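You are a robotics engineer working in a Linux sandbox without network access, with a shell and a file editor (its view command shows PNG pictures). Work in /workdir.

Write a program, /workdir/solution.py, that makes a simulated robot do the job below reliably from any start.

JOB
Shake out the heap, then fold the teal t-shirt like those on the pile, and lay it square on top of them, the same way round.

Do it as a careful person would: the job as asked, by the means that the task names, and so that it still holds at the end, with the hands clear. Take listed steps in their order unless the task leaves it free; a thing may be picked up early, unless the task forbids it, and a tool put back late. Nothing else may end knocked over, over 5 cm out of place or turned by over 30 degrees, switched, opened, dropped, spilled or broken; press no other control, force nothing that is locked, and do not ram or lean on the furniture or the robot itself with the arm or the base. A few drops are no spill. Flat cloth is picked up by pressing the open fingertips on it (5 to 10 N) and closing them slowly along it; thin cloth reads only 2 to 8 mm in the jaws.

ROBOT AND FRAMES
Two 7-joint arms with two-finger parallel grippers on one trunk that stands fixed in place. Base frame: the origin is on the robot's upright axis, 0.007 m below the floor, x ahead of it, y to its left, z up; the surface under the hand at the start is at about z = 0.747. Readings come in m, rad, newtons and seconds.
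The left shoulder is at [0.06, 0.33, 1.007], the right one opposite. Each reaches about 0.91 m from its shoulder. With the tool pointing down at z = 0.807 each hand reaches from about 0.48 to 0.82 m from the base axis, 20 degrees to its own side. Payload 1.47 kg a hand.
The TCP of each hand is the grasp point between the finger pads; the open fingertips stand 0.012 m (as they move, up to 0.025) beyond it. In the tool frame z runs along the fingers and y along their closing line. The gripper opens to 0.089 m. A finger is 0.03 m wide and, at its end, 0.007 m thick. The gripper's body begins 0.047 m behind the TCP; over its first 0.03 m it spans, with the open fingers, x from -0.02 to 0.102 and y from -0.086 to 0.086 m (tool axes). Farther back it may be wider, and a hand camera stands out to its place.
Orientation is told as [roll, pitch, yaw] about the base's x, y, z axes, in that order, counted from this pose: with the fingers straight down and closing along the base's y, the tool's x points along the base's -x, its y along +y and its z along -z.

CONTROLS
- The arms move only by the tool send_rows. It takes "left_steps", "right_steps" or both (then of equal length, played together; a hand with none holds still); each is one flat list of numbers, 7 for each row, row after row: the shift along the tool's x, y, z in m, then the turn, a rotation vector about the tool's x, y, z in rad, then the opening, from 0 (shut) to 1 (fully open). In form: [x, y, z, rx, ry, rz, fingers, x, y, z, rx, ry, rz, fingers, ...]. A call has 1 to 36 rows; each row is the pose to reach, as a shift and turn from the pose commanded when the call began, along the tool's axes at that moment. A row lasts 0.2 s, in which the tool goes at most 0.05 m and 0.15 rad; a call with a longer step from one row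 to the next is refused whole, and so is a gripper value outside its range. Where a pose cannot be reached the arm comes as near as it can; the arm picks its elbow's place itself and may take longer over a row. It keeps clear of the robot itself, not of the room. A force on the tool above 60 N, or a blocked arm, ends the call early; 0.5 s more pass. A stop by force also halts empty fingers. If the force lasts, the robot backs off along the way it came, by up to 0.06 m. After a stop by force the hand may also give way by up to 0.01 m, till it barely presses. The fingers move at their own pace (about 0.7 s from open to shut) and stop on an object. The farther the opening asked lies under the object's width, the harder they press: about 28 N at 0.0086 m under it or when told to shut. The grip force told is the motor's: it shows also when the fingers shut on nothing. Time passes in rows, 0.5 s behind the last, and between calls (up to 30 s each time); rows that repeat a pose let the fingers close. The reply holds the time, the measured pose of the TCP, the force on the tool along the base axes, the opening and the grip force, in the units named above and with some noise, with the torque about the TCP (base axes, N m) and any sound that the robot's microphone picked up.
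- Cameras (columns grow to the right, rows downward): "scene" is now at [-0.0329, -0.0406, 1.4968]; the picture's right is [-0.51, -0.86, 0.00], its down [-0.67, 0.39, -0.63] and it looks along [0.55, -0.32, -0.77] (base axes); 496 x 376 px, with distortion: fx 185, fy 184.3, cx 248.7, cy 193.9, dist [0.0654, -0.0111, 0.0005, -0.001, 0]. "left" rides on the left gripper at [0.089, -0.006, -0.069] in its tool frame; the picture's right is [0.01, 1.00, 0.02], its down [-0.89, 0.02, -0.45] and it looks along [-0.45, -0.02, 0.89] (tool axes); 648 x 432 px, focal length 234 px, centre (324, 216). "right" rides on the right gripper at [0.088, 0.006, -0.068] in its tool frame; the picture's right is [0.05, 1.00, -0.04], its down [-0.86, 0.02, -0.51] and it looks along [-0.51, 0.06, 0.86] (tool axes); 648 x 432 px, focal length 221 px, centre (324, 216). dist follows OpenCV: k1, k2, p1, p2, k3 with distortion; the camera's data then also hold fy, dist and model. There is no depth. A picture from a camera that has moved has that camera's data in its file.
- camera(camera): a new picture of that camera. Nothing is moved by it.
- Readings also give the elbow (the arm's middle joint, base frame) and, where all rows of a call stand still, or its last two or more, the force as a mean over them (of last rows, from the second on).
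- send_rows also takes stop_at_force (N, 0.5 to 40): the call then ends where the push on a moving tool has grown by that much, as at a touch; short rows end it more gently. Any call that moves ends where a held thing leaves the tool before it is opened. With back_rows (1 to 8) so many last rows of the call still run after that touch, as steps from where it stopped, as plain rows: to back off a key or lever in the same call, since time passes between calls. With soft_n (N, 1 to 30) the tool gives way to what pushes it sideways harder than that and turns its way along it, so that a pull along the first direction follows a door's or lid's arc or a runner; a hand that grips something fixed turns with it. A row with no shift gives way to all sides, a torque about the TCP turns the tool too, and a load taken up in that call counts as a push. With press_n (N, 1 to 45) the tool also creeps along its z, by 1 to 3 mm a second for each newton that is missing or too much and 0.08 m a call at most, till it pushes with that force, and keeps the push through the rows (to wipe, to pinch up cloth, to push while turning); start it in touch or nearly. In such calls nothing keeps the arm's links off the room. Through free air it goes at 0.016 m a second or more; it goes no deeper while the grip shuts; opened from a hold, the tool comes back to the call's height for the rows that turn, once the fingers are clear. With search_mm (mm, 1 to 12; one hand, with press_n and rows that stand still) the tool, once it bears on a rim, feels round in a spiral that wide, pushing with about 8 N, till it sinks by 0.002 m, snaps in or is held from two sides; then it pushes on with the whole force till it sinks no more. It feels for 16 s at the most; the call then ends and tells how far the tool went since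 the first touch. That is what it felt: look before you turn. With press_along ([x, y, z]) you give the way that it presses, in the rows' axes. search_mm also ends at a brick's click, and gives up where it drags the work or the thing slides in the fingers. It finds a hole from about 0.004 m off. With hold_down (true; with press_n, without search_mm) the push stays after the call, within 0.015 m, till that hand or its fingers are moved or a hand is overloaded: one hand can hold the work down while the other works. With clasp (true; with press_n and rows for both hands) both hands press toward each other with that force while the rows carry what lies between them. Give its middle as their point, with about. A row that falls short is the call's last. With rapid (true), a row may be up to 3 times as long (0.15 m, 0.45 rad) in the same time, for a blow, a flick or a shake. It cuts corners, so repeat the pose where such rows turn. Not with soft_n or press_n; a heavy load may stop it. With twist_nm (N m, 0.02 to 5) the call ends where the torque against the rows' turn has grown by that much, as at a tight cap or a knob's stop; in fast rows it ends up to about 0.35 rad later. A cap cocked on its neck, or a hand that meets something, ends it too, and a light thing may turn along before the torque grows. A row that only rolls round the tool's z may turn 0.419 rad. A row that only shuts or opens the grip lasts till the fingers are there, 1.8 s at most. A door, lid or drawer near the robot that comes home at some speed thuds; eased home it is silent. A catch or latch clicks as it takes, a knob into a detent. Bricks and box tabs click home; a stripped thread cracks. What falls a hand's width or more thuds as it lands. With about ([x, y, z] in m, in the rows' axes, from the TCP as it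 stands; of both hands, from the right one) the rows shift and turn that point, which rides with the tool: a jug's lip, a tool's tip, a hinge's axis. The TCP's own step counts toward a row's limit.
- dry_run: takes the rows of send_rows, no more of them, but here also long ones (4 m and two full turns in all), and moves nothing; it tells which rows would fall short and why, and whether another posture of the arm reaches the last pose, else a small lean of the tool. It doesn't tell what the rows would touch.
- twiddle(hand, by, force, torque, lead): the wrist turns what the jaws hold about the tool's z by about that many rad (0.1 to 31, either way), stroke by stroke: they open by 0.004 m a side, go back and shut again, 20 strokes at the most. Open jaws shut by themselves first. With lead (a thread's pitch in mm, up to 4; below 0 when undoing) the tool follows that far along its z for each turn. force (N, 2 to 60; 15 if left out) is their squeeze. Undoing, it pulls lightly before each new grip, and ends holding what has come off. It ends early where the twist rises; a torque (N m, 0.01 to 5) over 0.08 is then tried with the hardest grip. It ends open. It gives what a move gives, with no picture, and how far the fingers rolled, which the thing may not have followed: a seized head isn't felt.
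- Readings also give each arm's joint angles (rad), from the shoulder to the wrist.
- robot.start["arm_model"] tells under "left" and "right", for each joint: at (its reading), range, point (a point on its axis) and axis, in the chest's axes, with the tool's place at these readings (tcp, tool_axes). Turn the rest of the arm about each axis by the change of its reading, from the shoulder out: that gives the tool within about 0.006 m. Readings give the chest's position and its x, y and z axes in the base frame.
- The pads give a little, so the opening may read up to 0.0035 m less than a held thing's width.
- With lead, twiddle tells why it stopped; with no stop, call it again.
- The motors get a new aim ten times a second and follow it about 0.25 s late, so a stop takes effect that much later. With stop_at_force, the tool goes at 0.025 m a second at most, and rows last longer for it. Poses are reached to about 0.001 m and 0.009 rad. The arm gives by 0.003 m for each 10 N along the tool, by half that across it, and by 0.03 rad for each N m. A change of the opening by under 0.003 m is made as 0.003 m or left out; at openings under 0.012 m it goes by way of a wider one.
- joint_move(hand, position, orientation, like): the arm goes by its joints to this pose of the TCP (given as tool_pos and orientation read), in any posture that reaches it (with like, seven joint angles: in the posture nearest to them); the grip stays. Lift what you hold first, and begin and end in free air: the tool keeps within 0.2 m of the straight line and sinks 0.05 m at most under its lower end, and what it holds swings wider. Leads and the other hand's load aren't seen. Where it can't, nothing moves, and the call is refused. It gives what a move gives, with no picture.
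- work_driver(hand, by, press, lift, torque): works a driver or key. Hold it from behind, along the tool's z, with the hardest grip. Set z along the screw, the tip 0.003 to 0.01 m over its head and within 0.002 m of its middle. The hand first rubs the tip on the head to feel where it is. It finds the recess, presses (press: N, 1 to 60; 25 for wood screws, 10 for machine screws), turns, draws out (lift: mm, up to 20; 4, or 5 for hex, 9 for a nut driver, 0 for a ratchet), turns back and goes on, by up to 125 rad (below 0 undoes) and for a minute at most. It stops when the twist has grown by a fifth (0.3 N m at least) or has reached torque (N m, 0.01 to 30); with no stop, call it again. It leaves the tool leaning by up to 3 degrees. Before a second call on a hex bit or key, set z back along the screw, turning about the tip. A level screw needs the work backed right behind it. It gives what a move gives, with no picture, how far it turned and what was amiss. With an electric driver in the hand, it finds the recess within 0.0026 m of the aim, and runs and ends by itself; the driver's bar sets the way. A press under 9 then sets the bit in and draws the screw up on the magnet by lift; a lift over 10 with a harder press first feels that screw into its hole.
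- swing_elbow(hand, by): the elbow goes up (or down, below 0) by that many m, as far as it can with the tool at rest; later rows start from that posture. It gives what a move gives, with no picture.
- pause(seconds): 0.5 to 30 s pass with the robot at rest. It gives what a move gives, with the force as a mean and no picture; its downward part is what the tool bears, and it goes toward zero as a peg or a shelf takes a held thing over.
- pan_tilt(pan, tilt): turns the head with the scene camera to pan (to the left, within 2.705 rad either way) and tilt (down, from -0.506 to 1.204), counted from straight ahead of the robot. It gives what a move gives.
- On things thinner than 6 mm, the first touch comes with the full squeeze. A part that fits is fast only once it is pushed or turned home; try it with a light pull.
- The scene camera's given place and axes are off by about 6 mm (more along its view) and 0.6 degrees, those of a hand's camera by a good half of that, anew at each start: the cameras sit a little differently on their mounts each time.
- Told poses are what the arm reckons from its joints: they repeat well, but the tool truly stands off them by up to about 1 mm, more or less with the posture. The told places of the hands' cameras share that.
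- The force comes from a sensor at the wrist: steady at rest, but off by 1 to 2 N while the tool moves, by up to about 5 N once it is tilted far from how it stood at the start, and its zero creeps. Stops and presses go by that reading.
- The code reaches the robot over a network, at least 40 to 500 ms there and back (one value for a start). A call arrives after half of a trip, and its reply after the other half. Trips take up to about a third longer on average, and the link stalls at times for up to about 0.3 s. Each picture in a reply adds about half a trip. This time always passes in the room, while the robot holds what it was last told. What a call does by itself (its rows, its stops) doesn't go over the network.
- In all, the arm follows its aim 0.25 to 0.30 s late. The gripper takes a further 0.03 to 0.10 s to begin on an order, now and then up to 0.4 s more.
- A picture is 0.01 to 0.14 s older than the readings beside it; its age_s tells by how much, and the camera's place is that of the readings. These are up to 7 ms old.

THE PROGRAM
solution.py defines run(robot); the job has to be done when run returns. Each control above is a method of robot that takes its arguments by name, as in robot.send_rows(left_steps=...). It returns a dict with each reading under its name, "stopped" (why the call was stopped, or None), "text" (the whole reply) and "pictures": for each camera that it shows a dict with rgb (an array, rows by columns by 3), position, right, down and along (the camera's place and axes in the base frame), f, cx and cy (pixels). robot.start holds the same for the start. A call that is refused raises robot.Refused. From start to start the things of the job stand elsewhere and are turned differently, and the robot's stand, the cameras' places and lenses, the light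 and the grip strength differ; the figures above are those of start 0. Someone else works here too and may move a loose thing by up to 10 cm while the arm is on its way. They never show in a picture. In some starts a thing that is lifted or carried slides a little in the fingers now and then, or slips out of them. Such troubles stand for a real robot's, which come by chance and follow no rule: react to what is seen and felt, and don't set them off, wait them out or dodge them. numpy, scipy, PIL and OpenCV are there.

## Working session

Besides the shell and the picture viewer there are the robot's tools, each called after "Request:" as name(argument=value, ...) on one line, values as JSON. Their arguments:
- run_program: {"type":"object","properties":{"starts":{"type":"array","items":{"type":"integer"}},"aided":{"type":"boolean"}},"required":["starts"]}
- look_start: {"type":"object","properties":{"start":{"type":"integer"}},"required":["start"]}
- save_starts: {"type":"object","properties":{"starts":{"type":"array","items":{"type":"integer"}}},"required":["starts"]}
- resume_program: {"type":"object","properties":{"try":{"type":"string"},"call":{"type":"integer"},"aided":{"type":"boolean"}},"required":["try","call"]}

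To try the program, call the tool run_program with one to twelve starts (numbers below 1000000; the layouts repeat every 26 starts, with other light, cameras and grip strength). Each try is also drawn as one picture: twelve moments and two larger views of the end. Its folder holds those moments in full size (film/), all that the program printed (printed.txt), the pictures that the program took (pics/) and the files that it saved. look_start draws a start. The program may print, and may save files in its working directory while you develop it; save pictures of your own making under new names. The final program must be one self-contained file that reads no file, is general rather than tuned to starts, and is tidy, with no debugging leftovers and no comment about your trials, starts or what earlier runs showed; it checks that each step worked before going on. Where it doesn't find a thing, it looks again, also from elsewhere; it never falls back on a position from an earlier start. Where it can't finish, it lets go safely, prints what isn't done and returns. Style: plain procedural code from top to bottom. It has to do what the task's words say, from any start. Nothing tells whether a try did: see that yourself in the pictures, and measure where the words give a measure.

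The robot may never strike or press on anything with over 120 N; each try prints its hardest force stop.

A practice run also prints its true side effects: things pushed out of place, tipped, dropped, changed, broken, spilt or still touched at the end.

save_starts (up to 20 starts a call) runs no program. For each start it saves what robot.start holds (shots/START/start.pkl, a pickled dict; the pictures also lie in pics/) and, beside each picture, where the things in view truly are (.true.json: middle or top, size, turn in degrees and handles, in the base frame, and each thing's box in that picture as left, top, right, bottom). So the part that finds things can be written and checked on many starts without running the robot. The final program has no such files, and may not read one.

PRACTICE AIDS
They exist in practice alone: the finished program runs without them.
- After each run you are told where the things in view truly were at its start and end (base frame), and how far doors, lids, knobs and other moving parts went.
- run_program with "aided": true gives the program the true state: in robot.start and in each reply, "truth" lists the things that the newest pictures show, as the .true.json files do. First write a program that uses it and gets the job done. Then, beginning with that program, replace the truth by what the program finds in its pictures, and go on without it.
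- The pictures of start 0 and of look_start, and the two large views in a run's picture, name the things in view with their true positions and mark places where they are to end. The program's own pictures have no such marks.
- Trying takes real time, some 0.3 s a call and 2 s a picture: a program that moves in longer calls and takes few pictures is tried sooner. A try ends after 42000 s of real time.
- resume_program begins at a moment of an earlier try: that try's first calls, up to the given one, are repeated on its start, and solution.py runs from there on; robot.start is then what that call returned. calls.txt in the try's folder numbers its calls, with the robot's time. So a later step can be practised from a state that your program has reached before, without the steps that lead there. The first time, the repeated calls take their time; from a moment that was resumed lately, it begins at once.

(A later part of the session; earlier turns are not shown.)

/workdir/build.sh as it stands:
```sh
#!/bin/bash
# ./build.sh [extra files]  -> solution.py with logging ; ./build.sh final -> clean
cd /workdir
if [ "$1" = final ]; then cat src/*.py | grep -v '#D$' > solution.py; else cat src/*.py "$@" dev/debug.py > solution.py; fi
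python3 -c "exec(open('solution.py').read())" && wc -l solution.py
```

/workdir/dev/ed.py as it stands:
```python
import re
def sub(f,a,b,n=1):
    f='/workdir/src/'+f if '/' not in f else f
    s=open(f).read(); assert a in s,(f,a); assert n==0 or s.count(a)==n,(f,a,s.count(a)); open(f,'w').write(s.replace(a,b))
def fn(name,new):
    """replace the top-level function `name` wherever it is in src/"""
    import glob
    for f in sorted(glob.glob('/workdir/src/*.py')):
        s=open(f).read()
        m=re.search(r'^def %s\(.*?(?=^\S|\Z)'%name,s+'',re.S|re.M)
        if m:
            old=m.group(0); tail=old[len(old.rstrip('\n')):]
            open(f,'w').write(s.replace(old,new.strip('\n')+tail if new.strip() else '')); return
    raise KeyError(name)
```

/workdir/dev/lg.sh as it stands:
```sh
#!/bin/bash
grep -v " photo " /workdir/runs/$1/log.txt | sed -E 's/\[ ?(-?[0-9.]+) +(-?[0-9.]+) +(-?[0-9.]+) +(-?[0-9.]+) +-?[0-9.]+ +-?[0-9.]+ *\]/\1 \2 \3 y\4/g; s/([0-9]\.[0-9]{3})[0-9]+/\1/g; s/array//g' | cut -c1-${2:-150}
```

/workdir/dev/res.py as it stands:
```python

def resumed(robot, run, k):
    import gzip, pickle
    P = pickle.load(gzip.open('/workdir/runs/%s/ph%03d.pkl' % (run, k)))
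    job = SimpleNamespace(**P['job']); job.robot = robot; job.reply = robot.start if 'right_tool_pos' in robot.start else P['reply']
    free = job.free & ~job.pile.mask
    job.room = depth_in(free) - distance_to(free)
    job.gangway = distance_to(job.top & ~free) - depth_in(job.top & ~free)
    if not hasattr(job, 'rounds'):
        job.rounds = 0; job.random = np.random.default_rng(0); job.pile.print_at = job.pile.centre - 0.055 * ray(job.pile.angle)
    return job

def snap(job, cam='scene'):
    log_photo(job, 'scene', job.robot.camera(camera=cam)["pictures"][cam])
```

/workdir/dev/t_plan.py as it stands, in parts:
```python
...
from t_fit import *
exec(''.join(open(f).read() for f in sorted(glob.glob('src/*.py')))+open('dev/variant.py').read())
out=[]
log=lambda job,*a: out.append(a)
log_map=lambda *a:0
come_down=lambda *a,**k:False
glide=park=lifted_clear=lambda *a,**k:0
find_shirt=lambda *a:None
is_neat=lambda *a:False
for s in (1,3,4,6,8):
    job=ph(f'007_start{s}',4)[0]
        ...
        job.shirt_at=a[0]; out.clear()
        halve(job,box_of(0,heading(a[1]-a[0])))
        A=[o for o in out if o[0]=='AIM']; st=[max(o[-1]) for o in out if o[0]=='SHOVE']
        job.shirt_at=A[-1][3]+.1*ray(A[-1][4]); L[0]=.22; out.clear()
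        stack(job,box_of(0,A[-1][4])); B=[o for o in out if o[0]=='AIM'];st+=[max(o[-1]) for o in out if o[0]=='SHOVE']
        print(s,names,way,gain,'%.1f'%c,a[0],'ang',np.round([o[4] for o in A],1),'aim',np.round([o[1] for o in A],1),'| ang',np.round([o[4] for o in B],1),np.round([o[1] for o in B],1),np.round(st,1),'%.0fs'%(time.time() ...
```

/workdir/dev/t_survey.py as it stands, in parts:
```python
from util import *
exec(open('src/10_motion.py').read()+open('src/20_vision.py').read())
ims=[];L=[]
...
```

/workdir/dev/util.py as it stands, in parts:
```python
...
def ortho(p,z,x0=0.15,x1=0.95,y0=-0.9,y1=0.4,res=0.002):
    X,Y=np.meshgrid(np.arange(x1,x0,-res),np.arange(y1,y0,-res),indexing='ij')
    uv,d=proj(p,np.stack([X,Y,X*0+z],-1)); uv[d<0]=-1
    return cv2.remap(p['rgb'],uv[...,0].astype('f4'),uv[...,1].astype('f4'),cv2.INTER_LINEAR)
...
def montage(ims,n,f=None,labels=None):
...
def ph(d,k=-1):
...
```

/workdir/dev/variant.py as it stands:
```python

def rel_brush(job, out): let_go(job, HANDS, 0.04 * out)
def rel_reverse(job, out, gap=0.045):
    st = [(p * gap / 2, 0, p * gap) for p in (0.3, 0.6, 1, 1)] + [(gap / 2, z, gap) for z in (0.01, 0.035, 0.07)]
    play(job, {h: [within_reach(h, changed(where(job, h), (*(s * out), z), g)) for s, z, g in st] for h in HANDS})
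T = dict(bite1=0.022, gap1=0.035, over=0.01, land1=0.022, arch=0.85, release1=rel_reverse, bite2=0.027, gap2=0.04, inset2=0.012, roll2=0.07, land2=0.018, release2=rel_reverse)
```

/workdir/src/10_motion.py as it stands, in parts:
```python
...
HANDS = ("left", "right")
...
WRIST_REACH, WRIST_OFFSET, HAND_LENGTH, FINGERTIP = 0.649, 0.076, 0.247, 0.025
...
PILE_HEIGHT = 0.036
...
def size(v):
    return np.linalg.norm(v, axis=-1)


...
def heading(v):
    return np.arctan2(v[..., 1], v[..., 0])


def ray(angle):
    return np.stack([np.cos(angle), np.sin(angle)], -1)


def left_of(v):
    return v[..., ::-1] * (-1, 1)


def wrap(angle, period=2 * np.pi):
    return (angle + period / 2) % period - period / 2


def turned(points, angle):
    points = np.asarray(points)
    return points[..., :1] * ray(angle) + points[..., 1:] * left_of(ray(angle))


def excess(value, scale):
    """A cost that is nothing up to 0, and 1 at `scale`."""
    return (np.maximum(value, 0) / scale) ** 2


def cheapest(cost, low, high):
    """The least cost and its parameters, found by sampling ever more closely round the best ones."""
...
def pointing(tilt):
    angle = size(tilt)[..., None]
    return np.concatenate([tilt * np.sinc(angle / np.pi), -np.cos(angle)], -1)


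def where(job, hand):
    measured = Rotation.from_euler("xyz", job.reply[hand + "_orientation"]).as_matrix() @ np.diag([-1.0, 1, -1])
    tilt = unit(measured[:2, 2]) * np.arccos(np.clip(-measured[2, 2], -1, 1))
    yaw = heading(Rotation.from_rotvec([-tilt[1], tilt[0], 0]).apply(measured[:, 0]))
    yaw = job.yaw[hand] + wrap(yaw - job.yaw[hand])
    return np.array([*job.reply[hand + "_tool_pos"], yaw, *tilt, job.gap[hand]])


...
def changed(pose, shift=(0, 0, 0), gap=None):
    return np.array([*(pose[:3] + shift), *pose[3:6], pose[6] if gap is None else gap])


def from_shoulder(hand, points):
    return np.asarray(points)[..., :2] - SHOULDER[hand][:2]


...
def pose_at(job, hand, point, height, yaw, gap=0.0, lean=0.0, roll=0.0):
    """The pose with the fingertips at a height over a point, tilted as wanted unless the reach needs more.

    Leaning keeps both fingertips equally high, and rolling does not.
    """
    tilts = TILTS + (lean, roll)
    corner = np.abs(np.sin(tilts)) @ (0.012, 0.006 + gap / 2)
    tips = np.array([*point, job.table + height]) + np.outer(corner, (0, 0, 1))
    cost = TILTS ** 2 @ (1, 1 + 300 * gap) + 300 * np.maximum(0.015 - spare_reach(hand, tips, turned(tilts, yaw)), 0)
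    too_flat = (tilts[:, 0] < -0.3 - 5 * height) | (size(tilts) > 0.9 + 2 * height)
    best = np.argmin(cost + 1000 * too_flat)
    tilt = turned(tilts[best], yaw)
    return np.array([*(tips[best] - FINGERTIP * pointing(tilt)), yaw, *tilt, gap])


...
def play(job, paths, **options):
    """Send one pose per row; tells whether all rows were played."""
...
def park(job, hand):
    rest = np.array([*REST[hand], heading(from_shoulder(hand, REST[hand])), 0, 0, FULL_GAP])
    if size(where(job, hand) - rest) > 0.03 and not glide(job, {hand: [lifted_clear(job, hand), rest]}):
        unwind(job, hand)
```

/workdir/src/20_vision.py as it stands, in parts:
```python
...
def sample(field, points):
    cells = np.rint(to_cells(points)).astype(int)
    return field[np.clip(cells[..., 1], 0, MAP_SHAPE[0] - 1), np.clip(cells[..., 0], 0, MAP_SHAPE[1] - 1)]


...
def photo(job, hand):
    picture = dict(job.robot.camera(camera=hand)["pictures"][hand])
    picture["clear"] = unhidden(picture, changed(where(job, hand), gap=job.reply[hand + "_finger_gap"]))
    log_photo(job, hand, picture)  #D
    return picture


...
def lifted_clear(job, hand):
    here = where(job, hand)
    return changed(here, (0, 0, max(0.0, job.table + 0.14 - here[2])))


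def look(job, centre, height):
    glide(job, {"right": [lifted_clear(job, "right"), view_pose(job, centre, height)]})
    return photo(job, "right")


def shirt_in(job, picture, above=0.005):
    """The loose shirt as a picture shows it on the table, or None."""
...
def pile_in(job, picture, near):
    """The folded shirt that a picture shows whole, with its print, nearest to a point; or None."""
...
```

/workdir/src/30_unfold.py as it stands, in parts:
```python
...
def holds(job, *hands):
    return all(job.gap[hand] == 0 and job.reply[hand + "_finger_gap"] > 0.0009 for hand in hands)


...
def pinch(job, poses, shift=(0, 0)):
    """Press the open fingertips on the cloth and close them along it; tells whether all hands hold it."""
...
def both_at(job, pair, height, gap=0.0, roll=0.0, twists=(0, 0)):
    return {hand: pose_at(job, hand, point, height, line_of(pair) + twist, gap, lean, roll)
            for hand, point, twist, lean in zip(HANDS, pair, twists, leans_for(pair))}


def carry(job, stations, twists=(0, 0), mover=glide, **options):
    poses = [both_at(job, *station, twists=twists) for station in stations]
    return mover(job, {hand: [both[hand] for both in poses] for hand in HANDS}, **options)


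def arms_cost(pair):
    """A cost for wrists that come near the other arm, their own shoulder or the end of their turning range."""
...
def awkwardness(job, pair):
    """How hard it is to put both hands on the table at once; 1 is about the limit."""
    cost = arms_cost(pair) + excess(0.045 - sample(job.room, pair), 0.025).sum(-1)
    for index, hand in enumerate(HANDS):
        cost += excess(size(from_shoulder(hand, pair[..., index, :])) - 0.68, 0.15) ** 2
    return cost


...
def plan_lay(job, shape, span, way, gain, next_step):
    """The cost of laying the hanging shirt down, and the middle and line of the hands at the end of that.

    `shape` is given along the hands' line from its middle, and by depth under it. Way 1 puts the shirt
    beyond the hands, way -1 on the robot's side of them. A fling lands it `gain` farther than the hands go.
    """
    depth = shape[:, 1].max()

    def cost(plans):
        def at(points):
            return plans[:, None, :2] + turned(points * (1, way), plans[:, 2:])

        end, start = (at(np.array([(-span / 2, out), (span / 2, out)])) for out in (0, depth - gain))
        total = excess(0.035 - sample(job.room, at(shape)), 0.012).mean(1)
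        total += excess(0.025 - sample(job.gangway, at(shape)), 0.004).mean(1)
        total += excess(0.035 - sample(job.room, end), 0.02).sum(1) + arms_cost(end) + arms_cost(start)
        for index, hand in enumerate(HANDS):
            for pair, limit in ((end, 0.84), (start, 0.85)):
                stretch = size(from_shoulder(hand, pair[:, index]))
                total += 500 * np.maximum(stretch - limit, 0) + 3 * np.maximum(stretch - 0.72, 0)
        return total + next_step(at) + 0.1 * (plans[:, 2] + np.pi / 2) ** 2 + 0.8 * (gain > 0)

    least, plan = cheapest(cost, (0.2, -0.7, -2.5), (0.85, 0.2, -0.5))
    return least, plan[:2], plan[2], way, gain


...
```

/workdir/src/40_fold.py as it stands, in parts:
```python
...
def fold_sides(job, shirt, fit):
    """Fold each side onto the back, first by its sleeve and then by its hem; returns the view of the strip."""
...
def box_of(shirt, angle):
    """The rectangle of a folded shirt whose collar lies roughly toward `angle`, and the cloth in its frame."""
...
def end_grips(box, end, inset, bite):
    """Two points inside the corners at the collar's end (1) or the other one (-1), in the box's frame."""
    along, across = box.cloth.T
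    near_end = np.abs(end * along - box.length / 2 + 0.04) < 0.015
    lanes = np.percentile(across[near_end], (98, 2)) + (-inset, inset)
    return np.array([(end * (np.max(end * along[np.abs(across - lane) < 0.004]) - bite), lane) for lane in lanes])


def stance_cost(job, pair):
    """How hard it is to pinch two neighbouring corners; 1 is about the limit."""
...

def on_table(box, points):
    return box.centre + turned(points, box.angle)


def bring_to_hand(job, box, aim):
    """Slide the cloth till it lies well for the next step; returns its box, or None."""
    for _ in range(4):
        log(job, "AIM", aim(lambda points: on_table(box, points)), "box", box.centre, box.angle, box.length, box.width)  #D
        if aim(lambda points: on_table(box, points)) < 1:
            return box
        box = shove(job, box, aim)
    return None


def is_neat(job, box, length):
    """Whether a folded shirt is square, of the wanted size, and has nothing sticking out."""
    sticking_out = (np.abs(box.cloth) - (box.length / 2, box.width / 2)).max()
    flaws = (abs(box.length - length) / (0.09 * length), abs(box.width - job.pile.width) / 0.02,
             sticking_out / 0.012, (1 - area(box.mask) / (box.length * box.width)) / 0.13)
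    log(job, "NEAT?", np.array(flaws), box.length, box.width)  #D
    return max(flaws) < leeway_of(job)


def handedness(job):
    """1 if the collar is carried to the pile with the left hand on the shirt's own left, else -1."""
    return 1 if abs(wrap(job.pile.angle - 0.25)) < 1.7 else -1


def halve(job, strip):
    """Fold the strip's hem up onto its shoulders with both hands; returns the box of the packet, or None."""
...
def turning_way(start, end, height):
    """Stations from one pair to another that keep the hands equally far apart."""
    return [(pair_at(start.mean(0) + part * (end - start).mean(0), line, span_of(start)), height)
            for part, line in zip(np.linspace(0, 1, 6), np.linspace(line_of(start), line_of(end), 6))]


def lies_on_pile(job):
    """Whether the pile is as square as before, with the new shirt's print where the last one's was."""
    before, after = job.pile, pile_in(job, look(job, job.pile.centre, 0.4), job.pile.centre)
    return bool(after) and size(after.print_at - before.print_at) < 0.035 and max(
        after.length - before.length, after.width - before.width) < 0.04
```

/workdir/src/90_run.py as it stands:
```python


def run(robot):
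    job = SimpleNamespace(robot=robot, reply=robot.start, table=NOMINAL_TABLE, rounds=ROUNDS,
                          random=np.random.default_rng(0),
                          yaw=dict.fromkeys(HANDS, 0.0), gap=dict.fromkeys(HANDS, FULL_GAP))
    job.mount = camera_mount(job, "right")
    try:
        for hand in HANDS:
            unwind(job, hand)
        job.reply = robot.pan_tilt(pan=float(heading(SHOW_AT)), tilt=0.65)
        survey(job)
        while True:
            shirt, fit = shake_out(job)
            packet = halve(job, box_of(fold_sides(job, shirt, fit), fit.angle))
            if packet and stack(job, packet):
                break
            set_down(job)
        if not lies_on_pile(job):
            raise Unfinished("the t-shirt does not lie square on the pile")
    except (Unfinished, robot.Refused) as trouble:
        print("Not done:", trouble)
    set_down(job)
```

View /workdir/view/a.png

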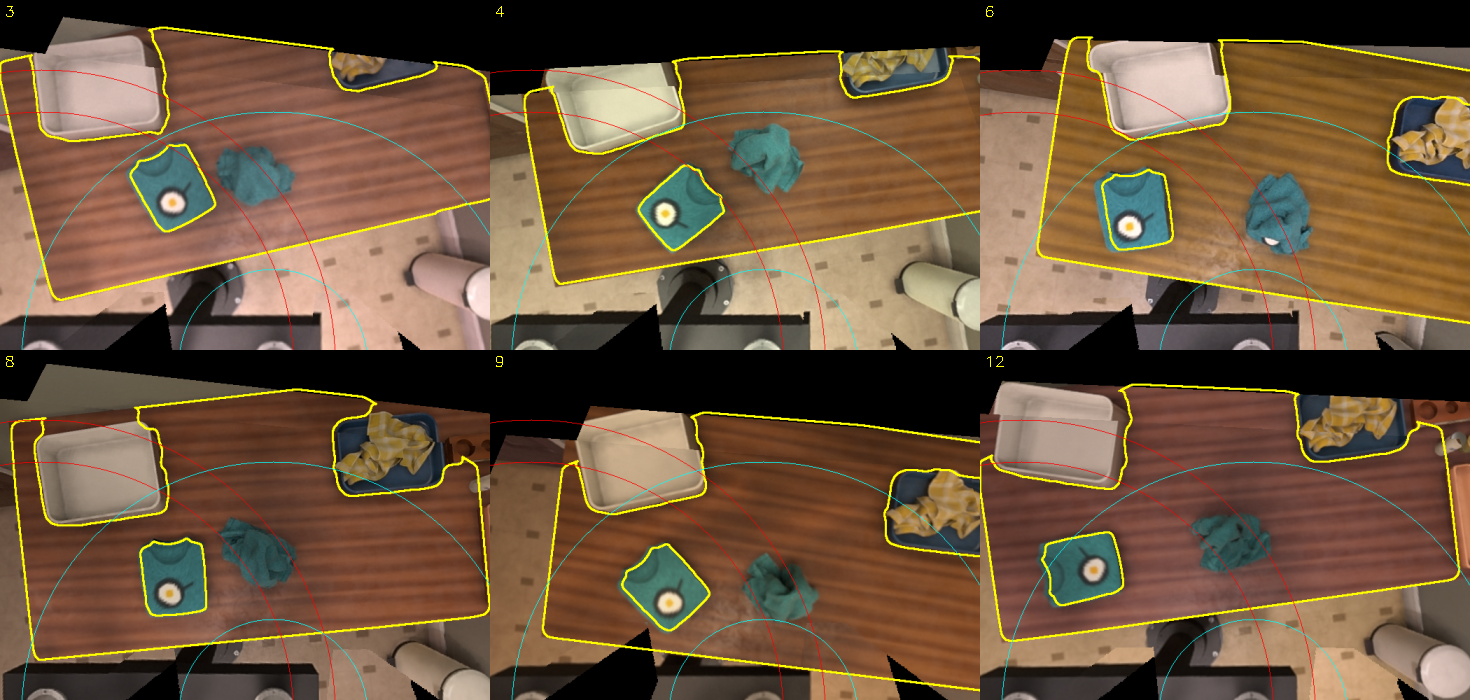

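```bash
cd /workdir && python3 - <<'E'
import sys; sys.path.insert(0,'/workdir/dev')
from ed import *
sub('10_motion.py','''    too_flat = (tilts''','''    cost += 300 * np.maximum(0.27 - size(from_shoulder(hand, tips - HAND_LENGTH * pointing(turned(tilts, yaw)))), 0)
    too_flat = (tilts''')
sub('30_unfold.py','''    depth = shape[:, 1].max()

    def cost''','''    depth, inner = shape[:, 1].max(), shape.mean(0) + 0.45 * (shape[::2] - shape.mean(0))

    def cost''')
sub('30_unfold.py','sample(job.gangway, at(shape)), 0.004)','sample(job.gangway, at(np.vstack([shape, inner]))), 0.0035)')
fn('shove','''
def on_table(box, points):
    return box.centre + turned(points, box.angle)


def slid(box, plans, points, part=1.0):
    """Where points of a box get to in a slide, whose plan holds the shift, the turn and the right hand's place."""
    return box.centre + part * plans[..., None, :2] + turned(points, box.angle + part * plans[..., 2:3])


def sliding_hands(box, plans, part):
    return slid(box, plans, plans[..., None, 3:] * [[-1], [1]] * (1 + min(0.08 * part, 0.02)), part)


def plan_slide(job, box, effort):
    half = np.array([box.length, box.width]) / 2
    spots = np.array([(x, y) for x in (-1, -0.5, 0, 0.5, 1) for y in (-1, 1)]) * half

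    def cost(plans):
        strain = np.max([awkwardness(job, sliding_hands(box, plans, part)) for part in (0, 0.3, 0.7, 1)], axis=0)
        crowding = sum(excess(margin - sample(job.gangway, slid(box, plans, spots, part)), 0.02).sum(1)
                       + excess(margin - 0.02 - sample(job.room, slid(box, plans, spots, part)), 0.03).sum(1)
                       for part, margin in ((0.3, 0.005), (0.7, 0.005), (1, 0.035)))
        return (3 * np.log1p(effort(lambda points: slid(box, plans, points))) + strain + excess(strain - 0.7, 0.2)
                + crowding - 2 * size(plans[:, 3:]) / half[0] + size(plans[:, :2]) + 0.2 * np.abs(plans[:, 2]))

    limits = np.array([0.25, 0.3, 1.9, *np.abs(half - (0.04, 0.035))])
    return cheapest(cost, -limits, limits)[1]
''')
s=open('src/40_fold.py').read()
i=s.rindex('def on_table'); j=s.index('def bring_to_hand'); open('src/40_fold.py','w').write(s[:i]+s[j:])
fn('bring_to_hand','''
def bring_to_hand(job, box, effort):
    """Slide a folded shirt under both hands till it lies well for the next step; returns its box."""
    for _ in range(4):
        plan = plan_slide(job, box, effort)
        now, then = (effort(lambda points: slid(box, plan, points, part)) for part in (0, 1))
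        log(job, "AIM", now, then, box.centre, box.angle, box.length, box.width, plan, np.array([awkwardness(job, sliding_hands(box, plan, part)) for part in (0, 0.5, 1)]))  #D
        if now < 1.2 * then + 1:
            break
        rows = int(max((size(plan[:2]) + abs(plan[2]) * size(plan[3:])) / 0.02, abs(plan[2]) / 0.09)) + 2
        poses = [both_at(job, sliding_hands(box, plan, part), 0.01, 0.05) for part in (0, 0, *np.linspace(0, 1, rows))]
        pressed = come_down(job, poses[0])
        if pressed:
            glide(job, {hand: [both[hand] for both in poses] for hand in HANDS}, press_n=4)
        turn = pressed * (job.yaw["right"] - poses[0]["right"][3])
        glide(job, {hand: [lifted_clear(job, hand)] for hand in HANDS})
        park(job, "left")
        job.shirt_at = box.centre + pressed * plan[:2]
        box = box_of(find_shirt(job, 0.45, 0.008), box.angle + turn)
    return box
''')
fn('halve','''
def corner_pair(station, order):
    """Points near both sides of a folded shirt; with order 1 the left hand's is on its left, seen toward the collar."""
    return np.array([(station, 0.07), (station, -0.07)])[::order]


def halve(job, strip):
    """Fold one end of the strip onto the other with both hands.

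    Returns the packet's box, or None, and the end that lies on top: 1 for the collar's, -1 for the hem's.
    """
    bite, gap = T["bite1"], T["gap1"]
    ways = [(end, order, pull) for end in T["ends"] for order in (1, -1) for pull in T["pulls"]]

    def effort(at, end, order, pull):
        taken, pulled, landed = (at(corner_pair(end * station, order)) for station in (0.19, 0.1 + pull, pull - 0.185))
        crease = at(corner_pair(end * pull, order))
        return (stance_cost(job, taken) + arms_cost(pulled) + awkwardness(job, landed) + 2 * pull
                + excess(0.05 - sample(job.room, crease), 0.02).sum(-1)
                + excess(0.05 - sample(job.gangway, pulled), 0.02).sum(-1) + 0.8 * (order == handedness(job)))

    strip = bring_to_hand(job, strip, lambda at: np.min([effort(at, *way) for way in ways], axis=0))
    end, order, pull = min(ways, key=lambda way: effort(lambda points: on_table(strip, points), *way))
    if not is_neat(job, strip, 2 * job.pile.length):
        return None, end
    out = end * ray(strip.angle)
    taken, landed = end_grips(strip, end, 0.016, bite), end_grips(strip, -end, 0.016, bite + end * T["over"])
    landed = (landed + taken * (1, -1)).mean(0) - taken * (1, -1)
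    taken, landed = (on_table(strip, pair[::order]) for pair in (taken, landed))
    radius = size(landed - taken).mean() / 2
    log(job, "HALVE", end, order, pull, taken.ravel(), landed.ravel())  #D
    arch = [(taken + pull * out + (landed - taken) * (1 - np.cos(phase)) / 2,
             0.01 + (T["land1"] - 0.01) * phase / np.pi + T["arch"] * radius * np.sin(phase)) for phase in np.linspace(0, np.pi, 9)]
    if not (pinch(job, both_at(job, taken + out * gap / 2, 0.008, gap), -out * gap / 2)
            and carry(job, arch, step=0.035) and holds(job, *HANDS)):
        return None, end
    T["release1"](job, -out)
    park(job, "left")
    job.shirt_at = strip.centre + out * (pull - strip.length / 4)
    return box_of(find_shirt(job, 0.4, 0.012), heading(-out)), end
''')
fn('stack','''
def stack(job, packet, face):
    """Lift the packet by the corners beside its collar and trail it onto the pile, face up."""
    bite, gap, order = T["bite2"], T["gap2"], face * handedness(job)
    packet = bring_to_hand(job, packet, lambda at: stance_cost(job, at(corner_pair(0.09, order))))
    if not is_neat(job, packet, job.pile.length + 0.008):
        return False
    along, grips = ray(packet.angle), end_grips(packet, 1, T["inset2"], bite)[::order]
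    hang = packet.length / 2 + grips[:, 0].mean()
    taken = on_table(packet, grips)

    def over_pile(back, height):
        ahead = (packet.length - job.pile.length) / 4 - back
        return on_table(job.pile, grips * (1, face) + (ahead, 0)), PILE_HEIGHT + height

    if not (pinch(job, both_at(job, taken + along * gap / 2, 0.008, gap, -T["roll2"] * order), -along * gap / 2)
            and carry(job, [(taken - 0.2 * hang * along, 0.6 * hang), *turning_way(
                taken - 0.8 * hang * along, *over_pile(hang + 0.07, hang + 0.06))]) and holds(job, *HANDS)):
        return False
    pile = pile_in(job, photo(job, "right"), job.pile.centre)
    if pile and size(pile.centre - job.pile.centre) > 0.01 and abs(pile.length - job.pile.length) < 0.012:
        job.pile = pile
    way = ((1.15, 1.2), (1.03, 1.03), (0.6, 0.72), (0.2, 0.35), (0, T["land2"] / hang))
    if not (carry(job, [over_pile(back * hang, rise * hang) for back, rise in way], step=0.03) and holds(job, *HANDS)):
        return False
    T["release2"](job, ray(job.pile.angle))
    park(job, "left")
    return True
''')
fn('handedness','''
def handedness(job):
    """1 if the pile's collars point away from the robot, so that the left hand goes to the pile's left; else -1."""
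    return 1 if abs(wrap(job.pile.angle - 0.35)) < 1.6 else -1
''')
sub('90_run.py','''            packet = halve(job, box_of(fold_sides(job, shirt, fit), fit.angle))
            if packet and stack(job, packet):''','''            packet, face = halve(job, box_of(fold_sides(job, shirt, fit), fit.angle))
            if packet and stack(job, packet, face):''')
sub('dev/variant.py','T = dict(','T = dict(ends=(1, -1), pulls=(0, 0.08, 0.15), ')
s=open('dev/t_plan.py').read()
i=s.index("        halve(job,box_of")
s=s[:i]+'''        halve(job,box_of(0,heading(a[1]-a[0])))
        A=[o for o in out if o[0]=='AIM']; H=[o for o in out if o[0]=='HALVE'][0]; end,order,pull=H[1:4]
        o=end*ray(A[-1][4]); job.shirt_at=A[-1][3]+(pull-.105)*o; L[0]=.22; out.clear()
        stack(job,box_of(0,heading(-o)),end); B=[o for o in out if o[0]=='AIM']
        f=lambda A:' '.join('%.1f:%.1f'%(o[4],o[1])+('(%.1f)'%max(o[-1]) if o is not A[-1] else '') for o in A)
        print(s,names,way,gain,'%.1f'%c,a[0].round(2),f(A),H[1:4],f(B))
'''
s=s.replace('is_neat=lambda *a:False','is_neat=lambda *a:True; pinch=lambda *a:False').replace('come_down=lambda *a,**k:False','come_down=lambda *a,**k:True').replace('find_shirt=lambda','''def glide(job,r,**k):
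    if k: job.yaw['right']=r['right'][-1][3]
find_shirt=lambda''').replace('(1,3,4,6,8)','(1,3,4,8)')
open('dev/t_plan.py','w').write(s)
E
python3 dev/t_plan.py
```

```text
Traceback (most recent call last):
  File "/workdir/dev/t_plan.py", line 32, in <module>
    halve(job,box_of(0,heading(a[1]-a[0])))
    ~~~~~^^^^^^^^^^^^^^^^^^^^^^^^^^^^^^^^^^
  File "<string>", line 1160, in halve
  File "<string>", line 1056, in end_grips
AttributeError: 'types.SimpleNamespace' object has no attribute 'cloth'
```

```bash
cd /workdir && wc -l src/*.py && sed -i 's/^is_neat=lambda/end_grips=lambda b,e,i,bite: corner_pair(e*(b.length\/2-bite),1)\nis_neat=lambda/' dev/t_plan.py && python3 dev/t_plan.py
```

```text
  196 src/10_motion.py
  347 src/20_vision.py
   69 src/25_fit.py
  383 src/30_unfold.py
  220 src/40_fold.py
   23 src/90_run.py
 1238 total
1 hc 1 -0.02 0.4 [ 0.5  -0.31] -1.2:37.5(0.1) -2.9:0.1 (-1, -1, 0) -2.9:0.1
1 hc -1 -0.02 0.3 [ 0.56 -0.32] -1.6:120.9(0.1) -2.9:0.1 (-1, -1, 0) -2.9:0.1
1 ch 1 -0.02 0.4 [ 0.48 -0.28] 1.5:131.5(0.1) 0.3:0.9 (1, 1, 0) -2.9:334.6(0.8) -1.3:12.8(0.1) -0.2:0.0
1 ch -1 -0.02 1.0 [ 0.56 -0.3 ] 1.9:31.9(0.1) 3.0:0.2 (1, -1, 0.08) -0.1:0.1
1 hh 1 -0.02 0.3 [ 0.52 -0.29] 0.2:1.1 (-1, 1, 0.08) 0.2:362.6(0.6) 2.1:8.9(0.0) 3.0:0.0
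1 hh -1 -0.02 0.0 [ 0.49 -0.28] -2.9:0.2 (-1, -1, 0) -2.9:0.1
1 ss 1 -0.02 0.0 [ 0.47 -0.26] -2.8:0.2 (-1, -1, 0.08) -2.8:0.0
1 ss -1 -0.02 0.2 [ 0.53 -0.29] 0.2:1.1 (-1, 1, 0.08) 0.2:510.2(0.7) 2.1:7.3(0.0) 3.0:0.0
3 hc 1 0.12 3.6 [ 0.62 -0.39] -1.1:44.7(0.2) -0.5:5.2(0.6) 0.1:1.5 (-1, 1, 0.15) 0.1:388.3(0.8) 1.8:28.3(0.0) 3.0:0.0
3 hc -1 -0.02 4.5 [ 0.63 -0.37] -1.4:127.1(0.7) -2.9:0.4 (1, -1, 0.15) 0.2:0.1
3 ch 1 0.12 4.0 [ 0.63 -0.37] 1.7:111.7(0.7) 0.2:1.2 (-1, 1, 0.15) 0.2:502.1(0.7) 2.0:15.0(0.1) 3.0:0.0
3 ch -1 -0.02 11.0 [ 0.62 -0.36] 2.3:24.5(0.2) 2.6:5.6(0.7) 3.1:1.1 (1, -1, 0.15) -0.1:5.8(0.6) 0.4:0.0
3 hh 1 0.12 1.5 [ 0.64 -0.34] 0.1:3.1(1.3) 0.2:1.2 (-1, 1, 0.15) 0.2:355.9(0.7) 1.9:18.1(0.1) 3.0:0.0
3 hh -1 -0.02 2.5 [ 0.61 -0.36] -2.8:3.4(1.3) -2.9:0.4 (1, -1, 0.15) 0.3:0.1
3 ss 1 -0.02 1.9 [ 0.6  -0.34] -2.7:4.2(0.7) -2.8:0.4 (1, -1, 0.15) 0.3:0.1
3 ss -1 -0.02 8.8 [ 0.61 -0.38] 0.4:6.5(1.7) 0.3:1.2 (-1, 1, 0.15) 0.3:485.8(0.7) 2.0:10.7(0.0) 3.0:0.0
4 hc 1 0.12 4.9 [ 0.65 -0.41] -0.9:47.6(0.3) -0.5:14.7 (-1, 1, 0.15) -0.5:548.8(0.9) -1.8:72.6(0.4) -2.8:0.0
4 hc -1 -0.02 8.6 [ 0.62 -0.41] -1.4:124.0(0.9) -2.8:1.0 (1, -1, 0.15) 0.3:0.2
4 ch 1 0.12 8.1 [ 0.64 -0.39] 1.9:99.1(0.3) 2.6:13.6 (1, -1, 0.15) -0.5:155.8(0.9) -0.3:6.1(0.3) 0.6:0.1
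4 ch -1 -0.02 19.1 [ 0.62 -0.39] 2.4:34.3(0.6) 2.6:13.0 (1, -1, 0.15) -0.5:150.3(0.9) -0.3:7.0(0.4) 0.6:0.1
4 hh 1 0.12 1.8 [ 0.64 -0.38] 0.1:4.1(3.0) 0.3:1.7 (-1, 1, 0.15) 0.3:554.0(0.8) 1.5:83.5(0.5) 3.0:0.0
4 hh -1 -0.02 4.2 [ 0.61 -0.4 ] -2.7:7.6(2.4) -2.8:0.8 (1, -1, 0.15) 0.3:0.6
4 ss 1 0.12 3.3 [ 0.61 -0.41] -2.8:7.7(3.5) -2.9:0.8 (1, -1, 0.15) 0.3:0.5
4 ss -1 -0.02 9.1 [ 0.67 -0.32] 0.5:4.2(1.6) 0.3:1.6 (-1, 1, 0.15) 0.3:540.0(0.8) 1.6:58.0(0.2) 3.0:0.1
8 hc 1 0.12 1.3 [ 0.52 -0.37] -1.3:41.2(0.5) -2.7:0.4 (-1, -1, 0.15) -2.7:0.1
8 hc -1 -0.02 2.9 [ 0.54 -0.36] -1.5:98.6(0.3) -3.1:0.3 (1, -1, 0.08) 0.1:0.2
8 ch 1 0.12 1.2 [ 0.52 -0.37] 1.4:163.7(0.4) 0.2:1.0 (-1, 1, 0.08) 0.2:473.1(0.7) 2.0:9.4(0.0) 3.0:0.0
8 ch -1 -0.02 2.8 [ 0.57 -0.34] 2.1:22.6(0.4) 0.5:1.4 (1, 1, 0.15) -2.7:374.2(0.4) -1.4:60.7(0.7) -0.2:0.1
8 hh 1 0.12 1.0 [ 0.53 -0.33] -0.0:1.8 (-1, 1, 0.08) -0.0:423.6(0.8) 1.4:83.3(0.2) 3.0:0.0
8 hh -1 -0.02 0.3 [ 0.52 -0.37] -2.9:1.2 (1, -1, 0.08) 0.3:0.8
8 ss 1 -0.02 0.3 [ 0.51 -0.36] -2.8:1.5(0.6) -2.9:0.1 (-1, -1, 0) -2.9:0.2
8 ss -1 -0.02 0.8 [ 0.52 -0.35] 0.0:1.9 (-1, 1, 0.08) 0.0:444.4(0.8) 1.3:107.1(0.0) 3.1:0.0
```

```bash
cd /workdir && cat > dev/x.py <<'E'

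def run(robot):
    job = resumed(robot, '007_start1', 17)
    T.update(X)
    shirt = shirt_in(job, photo(job, 'right'))
    packet, face = halve(job, box_of(shirt, -np.pi / 2))
    if packet and stack(job, packet, face):
        print(lies_on_pile(job)); side_look(job)

def side_look(job):
    glide(job, {'right': [pose_at(job, 'right', job.pile.centre - 0.26 * left_of(ray(job.pile.angle)) + 0.02 * ray(job.pile.angle), 0.05, job.pile.angle + np.pi / 2, 0.089, 0.9)]})
    photo(job, 'right')
E
cat > dev/fin.py <<'E'
# fin.py run... : packet, final top view, last raw picture
from t_fit import *
rows=[]
for d in sys.argv[1:]:
    txt=open(f'runs/{d}/log.txt').read()
    ks=[int(re.findall(r'photo (\d+) right',txt[:m.start()])[-1]) for m in re.finditer('NEAT',txt)][-2:]
    ks.append(int(re.findall(r'photo (\d+) right',txt[:txt.rindex('PILE')])[-1]) if 'PILE' in txt else -1)
    for k in ks:
        job,p,T=ph(d,k); c=T['centre']; h=.25 if k==ks[0] else .15; rows.append(cv2.resize(ortho(p,c[2],c[0]-h,c[0]+h,c[1]-h,c[1]+h,h/190),(380,380)))
        print(d,k,'thick %.3f'%(T['top_z']-job.table),'neck',turned(np.array(T['neck'][:2])-job.pile.centre,-job.pile.angle),turned(np.array(T['corners'])[:,:2]-job.pile.centre,-job.pile.angle).ravel() if k==ks[-1] else '')
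    rows.append(cv2.resize(ph(d,-1)[1]['rgb'][0:300,174:474],(380,380),interpolation=cv2.INTER_CUBIC))
montage(rows,4,'view/a.png')
E
echo "X = dict(ends=(-1,), pulls=(0,))" > dev/xx.py; ./build.sh dev/variant.py dev/res.py dev/x.py dev/xx.py
```

```text
1321 solution.py
```

Request:
resume_program(try="007_start1", call=92, aided=true)

```text
start 1: the program ran to its end; ended at 327 s after 9 calls; force stops 0; side effects: child tee is still touched; picture: runs/013_start1/film.png
truly, at the start (base frame, m): teal t-shirt middle [0.458, -0.329, 0.783], its own corners (two of the hem, then the upper outer ends) [[0.451, -0.254, 0.749], [0.445, -0.296, 0.749], [0.455, -0.374, 0.749], [0.514, -0.23, 0.749]], the middle of its top edge [0.512, -0.347, 0.749], 20% lying open; folded teal t-shirt middle [0.511, 0.082, 0.778]; folded teal t-shirt middle [0.509, 0.09, 0.758]
truly, at the end (base frame, m): teal t-shirt middle [0.486, -0.242, 0.755], its own corners (two of the hem, then the upper outer ends) [[0.676, -0.138, 0.76], [0.67, -0.221, 0.762], [0.37, -0.235, 0.754], [0.407, -0.275, 0.774]], the middle of its top edge [0.295, -0.276, 0.75], 50% lying open; white basket middle [0.793, 0.06, 0.778], turned -106.0 degrees; folded teal t-shirt middle [0.511, 0.082, 0.778]; folded teal t-shirt middle [0.509, 0.09, 0.758]
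```

```bash
cd /workdir; dev/lg.sh 013_start1 300; python3 dev/seq.py 1.5 3 0.28 013_start1:1:3
```

```text
[1 296/4] AIM 116.033 0.062 [ 0.512 -0.297] -1.607 0.419 0.183 [-0.014  0.057 -1.272  0.17   0.057] [0.    0.    0.071]
[2 301/13]  mv l 0.463 -0.125 0.782 y-1.28 F[0.1, 0.3, 0.3] g50.0:0 r 0.562 -0.468 0.782 y-1.28 F[-0.2, 0.4, 0.1] g49.7:0  
[3 307/61]  mv l 0.644 -0.141 0.781 y-2.558 F[-1.1, 1.5, 4.6] g50.4:1 r 0.346 -0.34 0.773 y-2.566 F[0.3, -1.1, 5.1] g50.4:0 {'press_n': 4} 
[4 308/70]  mv l 0.644 -0.141 0.886 y-2.559 F[-0.1, 0.7, 0.9] g50.0:0 r 0.346 -0.34 0.886 y-2.563 F[-0.4, 0.2, 0.0] g49.7:0  
[5 313/74]  mv l 0.401 0.251 1.121 y-0.236 F[0.2, 0.2, -0.1] g87.8:0  
[6 319/77]  mv r 0.436 -0.235 1.104 y-0.002 F[-0.3, 0.5, 0.0] g86.8:0  
[7 319/78] AIM 0.074 0.080 [ 0.5   -0.236] -2.851 0.424 0.180 [-0.001 -0.008 -0.01   0.172  0.053] [0.051 0.072 0.088]
[7 319/78] NEAT? [0.035 0.056 0.453 0.222] 0.424 0.180
[7 319/78] HALVE -1 -1 0 [ 0.667 -0.113  0.701 -0.252] [ 0.292 -0.222  0.34  -0.356]
[8 324/84]  mv l 0.683 -0.101 0.783 y-1.332 F[-0.2, 0.3, 0.7] g35.3:0 r 0.719 -0.249 0.782 y-1.331 F[-0.1, 0.5, 0.3] g34.9:0  
[9 327/106]  mv l 0.668 -0.108 0.778 y-1.337 F[0.6, 1.0, 5.8] g0.0:12 r 0.703 -0.253 0.777 y-1.332 F[1.5, 0.6, 5.8] g2.2:22 {'press_n': 7} 
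```

View /workdir/view/a.png

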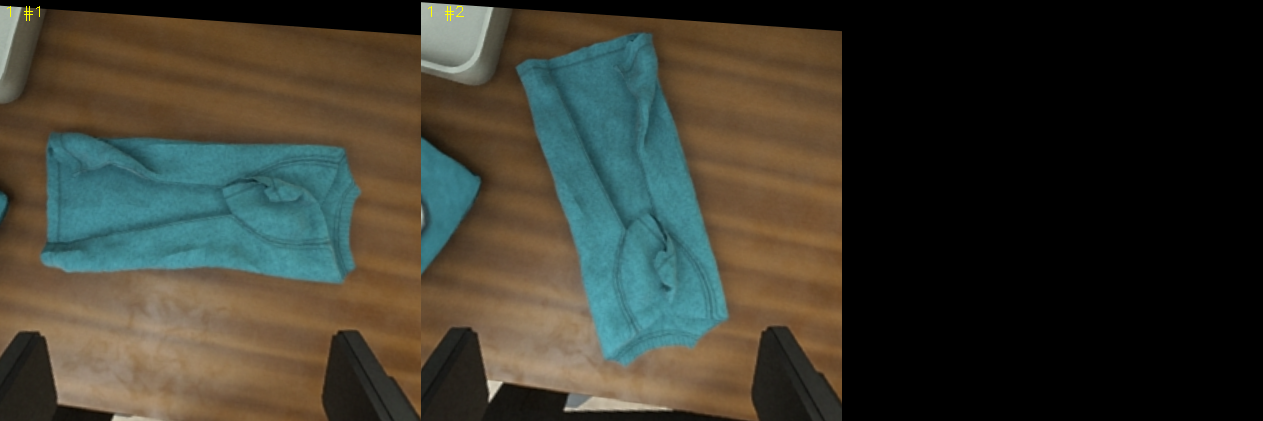

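```bash
cd /workdir && python3 - <<'E'
import sys; sys.path.insert(0,'/workdir/dev')
from ed import *
sub('10_motion.py','''    tips = np.array([*point, job.table + height]) + np.outer(corner, (0, 0, 1))''','''    tips = np.column_stack([point + 0.011 * np.tanh(5 * tilts[:, :1]) * ray(yaw), job.table + height + corner])''')
sub('10_motion.py','The pose with the fingertips at a height','''The pose with the fingertips' lowest corner at a height''')
sub('10_motion.py','tilted as wanted unless the reach needs more','tilted as wanted if the reach allows')
sub('40_fold.py','def halve(','''def take_corners(job, box, end, order, bite):
    """Pinch both corners of an end, farther in after each miss; returns the box and the grips in it, or None."""
    for bite in bite + np.array([0, 0.008, 0.016]):
        out, gap = end * ray(box.angle), bite + T["more"]
        grips = end_grips(box, end, T["inset"], bite)[::order]
        poses = both_at(job, on_table(box, grips) + out * gap / 2, 0.008, gap, -T["roll"] * order * end)
        if pinch(job, poses, -out * gap / 2):
            return box, grips, bite
        rel_reverse(job, out)
        park(job, "left")
        box = box_of(find_shirt(job, 0.45, 0.008), box.angle)
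    return None, None, None


def halve(''')
sub('40_fold.py','''    bite, gap = T["bite1"], T["gap1"]\n''','')
sub('40_fold.py','''    out = end * ray(strip.angle)
    taken, landed = end_grips(strip, end, 0.016, bite), end_grips(strip, -end, 0.016, bite + end * T["over"])
    landed = (landed + taken * (1, -1)).mean(0) - taken * (1, -1)
    taken, landed = (on_table(strip, pair[::order]) for pair in (taken, landed))
''','''    strip, taken, bite = take_corners(job, strip, end, order, T["bite1"])
    if not strip:
        return None, end
    out = end * ray(strip.angle)
    landed = end_grips(strip, -end, T["inset"], bite + end * T["over"]).mean(0) + (taken - taken.mean(0)) * (-1, 1)
    taken, landed = on_table(strip, taken), on_table(strip, landed)
''')
sub('40_fold.py','''(pinch(job, both_at(job, taken + out * gap / 2, 0.008, gap), -out * gap / 2)
            and carry(job, arch''','(carry(job, arch')
sub('40_fold.py','''bite, gap, order = T["bite2"], T["gap2"], face * handedness(job)''','order = face * handedness(job)')
sub('40_fold.py','''    along, grips = ray(packet.angle), end_grips(packet, 1, T["inset2"], bite)[::order]
    hang = packet.length / 2 + grips[:, 0].mean()
''','''    packet, grips, _ = take_corners(job, packet, 1, order, T["bite2"])
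    if not packet:
        return False
    along, hang = ray(packet.angle), packet.length / 2 + grips[:, 0].mean()
''')
sub('40_fold.py','''    if not (pinch(job, both_at(job, taken + along * gap / 2, 0.008, gap, -T["roll2"] * order), -along * gap / 2)
            and carry(job, [(taken - 0.2 * hang * along, 0.6 * hang), *turning_way(
                taken - 0.8 * hang * along, *over_pile(hang + 0.07, hang + 0.06))]) and holds(job, *HANDS)):''','''    across = turning_way(taken - 0.8 * hang * along, *over_pile(hang + 0.07, hang + 0.06))
    if not (carry(job, [(taken - 0.2 * hang * along, 0.6 * hang), *across]) and holds(job, *HANDS)):''')
sub('dev/variant.py','T = dict(','T = dict(more=0.015, inset=0.016, roll=0.05, ')
E
./build.sh dev/variant.py dev/res.py dev/x.py dev/xx.py
```

```text
1336 solution.py
```

Request:
resume_program(try="007_start1", call=92, aided=true)

```text
start 1: the program ran to its end; ended at 371 s after 25 calls; force stops 0; side effects: none; picture: runs/014_start1/film.png
truly, at the start (base frame, m): teal t-shirt middle [0.458, -0.329, 0.783], its own corners (two of the hem, then the upper outer ends) [[0.451, -0.254, 0.749], [0.445, -0.296, 0.749], [0.455, -0.374, 0.749], [0.514, -0.23, 0.749]], the middle of its top edge [0.512, -0.347, 0.749], 20% lying open; folded teal t-shirt middle [0.511, 0.082, 0.778]; folded teal t-shirt middle [0.509, 0.09, 0.758]
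truly, at the end (base frame, m): teal t-shirt middle [0.529, 0.026, 0.799], its own corners (two of the hem, then the upper outer ends) [[0.523, 0.194, 0.798], [0.582, 0.085, 0.793], [0.574, 0.013, 0.824], [0.507, 0.04, 0.839]], the middle of its top edge [0.604, -0.03, 0.786], 32% lying open; white basket middle [0.794, 0.064, 0.778], turned -106.0 degrees; folded teal t-shirt middle [0.512, 0.082, 0.776]; folded teal t-shirt middle [0.509, 0.09, 0.757]
False
```

```bash
cd /workdir; dev/lg.sh 014_start1 200 | tail -n +8; python3 dev/fin.py 014_start1
```

```text
[7 319/69] NEAT? [0.129 0.181 0.425 0.346] 0.430 0.183
[8 324/75]  mv l 0.694 -0.105 0.787 y-1.391 F[-1.0, -0.4, 2.3] g36.7:0 r 0.721 -0.242 0.784 y-1.385 F[-0.1, 0.4, 0.3] g37.1:0  
[9 327/103]  mv l 0.677 -0.111 0.78 y-1.387 F[0.2, 1.3, 4.1] g1.1:20 r 0.704 -0.246 0.777 y-1.384 F[1.0, 0.9, 6.1] g1.4:21 {'press_n': 7} 
[9 327/103] HALVE -1 -1 0 [ 0.675 -0.109  0.701 -0.25 ] [ 0.29  -0.219  0.345 -0.351]
[10 332/166]  mv l 0.29 -0.222 0.796 y-1.175 F[-0.3, 0.4, 1.1] g1.1:20 r 0.341 -0.35 0.794 y-1.179 F[-0.2, 0.3, 0.3] g1.1:21  
[11 334/177]  mv l 0.27 -0.228 0.867 y-1.175 F[0.0, 0.6, 0.9] g44.6:0 r 0.319 -0.356 0.864 y-1.179 F[-0.1, 0.6, -0.2] g45.4:0  
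[12 338/179]  mv l 0.4 0.249 1.121 y-0.229 F[0.2, -0.1, 0.1] g88.9:0  
[13 342/181]  mv r 0.34 -0.26 1.056 y0.002 F[-0.3, 0.6, 0.0] g88.9:0  
[14 342/182] AIM 0.022 1.677e-05 [ 0.408 -0.263] -2.931 0.228 0.207 [ 0.004 -0.001  0.011  0.074  0.069] [0.037 0.019 0.004]
[14 342/182] NEAT? [0.405 1.402 0.341 0.675] 0.228 0.207
[15 346/189]  mv l 0.288 -0.217 0.785 y-1.245 F[-0.2, 0.7, 0.8] g42.5:0 r 0.335 -0.352 0.783 y-1.249 F[0.0, 0.5, 0.2] g41.8:0  
[16 349/217]  mv l 0.309 -0.217 0.781 y-1.251 F[-2.2, 0.9, 6.2] g2.9:22 r 0.356 -0.347 0.779 y-1.245 F[-1.9, -0.5, 6.9] g6.8:2 {'press_n': 7} 
[17 353/246]  mv l 0.36 -0.02 1.059 y-0.705 F[-0.1, 0.5, 0.7] g2.9:21 r 0.467 -0.113 1.059 y-0.711 F[-0.2, 0.0, -0.6] g3.2:22  
[19 358/289]  mv l 0.503 0.195 0.828 y-0.709 F[-0.7, 0.5, 0.9] g2.9:22 r 0.611 0.102 0.826 y-0.699 F[-0.4, -0.2, 0.1] g3.2:22  
[20 360/304]  mv l 0.515 0.214 0.898 y-0.707 F[-0.5, 0.6, 1.3] g44.6:0 r 0.624 0.119 0.894 y-0.702 F[-0.7, 0.0, -1.5] g45.4:0  
[21 362/306]  mv l 0.401 0.249 1.12 y-0.231 F[-0.4, 0.4, 0.0] g88.9:0  
[22 365/307]  mv r 0.451 0.087 1.054 y-0.002 F[-0.3, 0.7, -0.1] g86.8:0  
[24 370/311]  mv r 0.743 -0.047 0.828 y2.554 F[-0.1, 0.5, 0.2] g86.8:0  
014_start1 2 thick 0.037 neck [-0.414 -0.016] 
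014_start1 3 thick 0.048 neck [-0.414 -0.017] 
014_start1 -1 thick 0.100 neck [-0.043 -0.138] [-0.136  0.016 -0.105 -0.136  0.093 -0.096  0.105  0.087]
```

View /workdir/view/a.png

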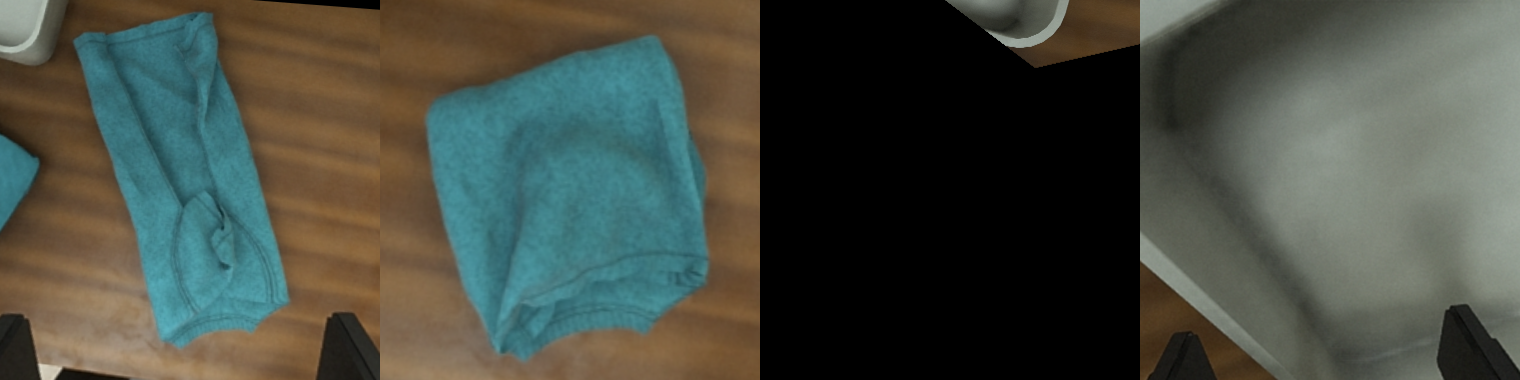

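```bash
cd /workdir && cp dev/x.py dev/x_final.py && sed -i 's/; side_look(job)//' dev/x_final.py && cat > dev/x.py <<'E'

def run(robot):
    job = resumed(robot, '007_start1', 17)
    box = box_of(shirt_in(job, photo(job, 'right')), -np.pi / 2)
    for end, shut, bite in ((1, 0.009, 0.035), (1, 0.005, 0.035), (-1, 0.007, 0.035), (-1, 0.0, 0.035)):
        out, gap = end * ray(box.angle), bite + 0.012
        g = on_table(box, end_grips(box, end, 0.02, bite))[0]
        pose = pose_at(job, 'right', g + out * gap / 2, 0.008, box.angle + np.pi / 2, gap)
        come_down(job, {'right': pose})
        def rows(gs): return {'right': [changed(pose, (*(-out * (gap - k) / 2), 0), k) for k in gs]}
        play(job, rows([gap] * 4 + list(np.linspace(gap, 0.02, 5))), press_n=7); photo(job, 'right')
        pose[2] = where(job, 'right')[2]
        play(job, rows(list(np.linspace(0.02, shut, 4)) + [shut]), press_n=7); photo(job, 'right')
        h = where(job, 'right')
        glide(job, {'right': [changed(h, (*(-0.03 * out), 0.08))]}); photo(job, 'right')
        glide(job, {'right': [changed(h, (0, 0, 0.012))]})
        h = where(job, 'right')
        play(job, {'right': [changed(h, (*(out * k / 2), 0), k) for k in (0.02, 0.035, 0.05, 0.05)]}); photo(job, 'right')
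        glide(job, {'right': [changed(where(job, 'right'), (0, 0, 0.04))]}); photo(job, 'right')
    look(job, box.centre, 0.4)
E
./build.sh dev/variant.py dev/res.py dev/x.py
```

```text
1343 solution.py
```

Request:
resume_program(try="007_start1", call=92, aided=true)

```text
start 1: the program ran to its end; ended at 356 s after 51 calls; force stops 0; side effects: none; picture: runs/015_start1/film.png
truly, at the start (base frame, m): teal t-shirt middle [0.458, -0.329, 0.783], its own corners (two of the hem, then the upper outer ends) [[0.451, -0.254, 0.749], [0.445, -0.296, 0.749], [0.455, -0.374, 0.749], [0.514, -0.23, 0.749]], the middle of its top edge [0.512, -0.347, 0.749], 20% lying open; folded teal t-shirt middle [0.511, 0.082, 0.778]; folded teal t-shirt middle [0.509, 0.09, 0.758]
truly, at the end (base frame, m): teal t-shirt middle [0.517, -0.309, 0.756], its own corners (two of the hem, then the upper outer ends) [[0.49, -0.097, 0.766], [0.544, -0.106, 0.77], [0.48, -0.427, 0.754], [0.525, -0.394, 0.774]], the middle of its top edge [0.501, -0.497, 0.75], 47% lying open; folded teal t-shirt middle [0.511, 0.082, 0.778]; folded teal t-shirt middle [0.509, 0.09, 0.758]
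```

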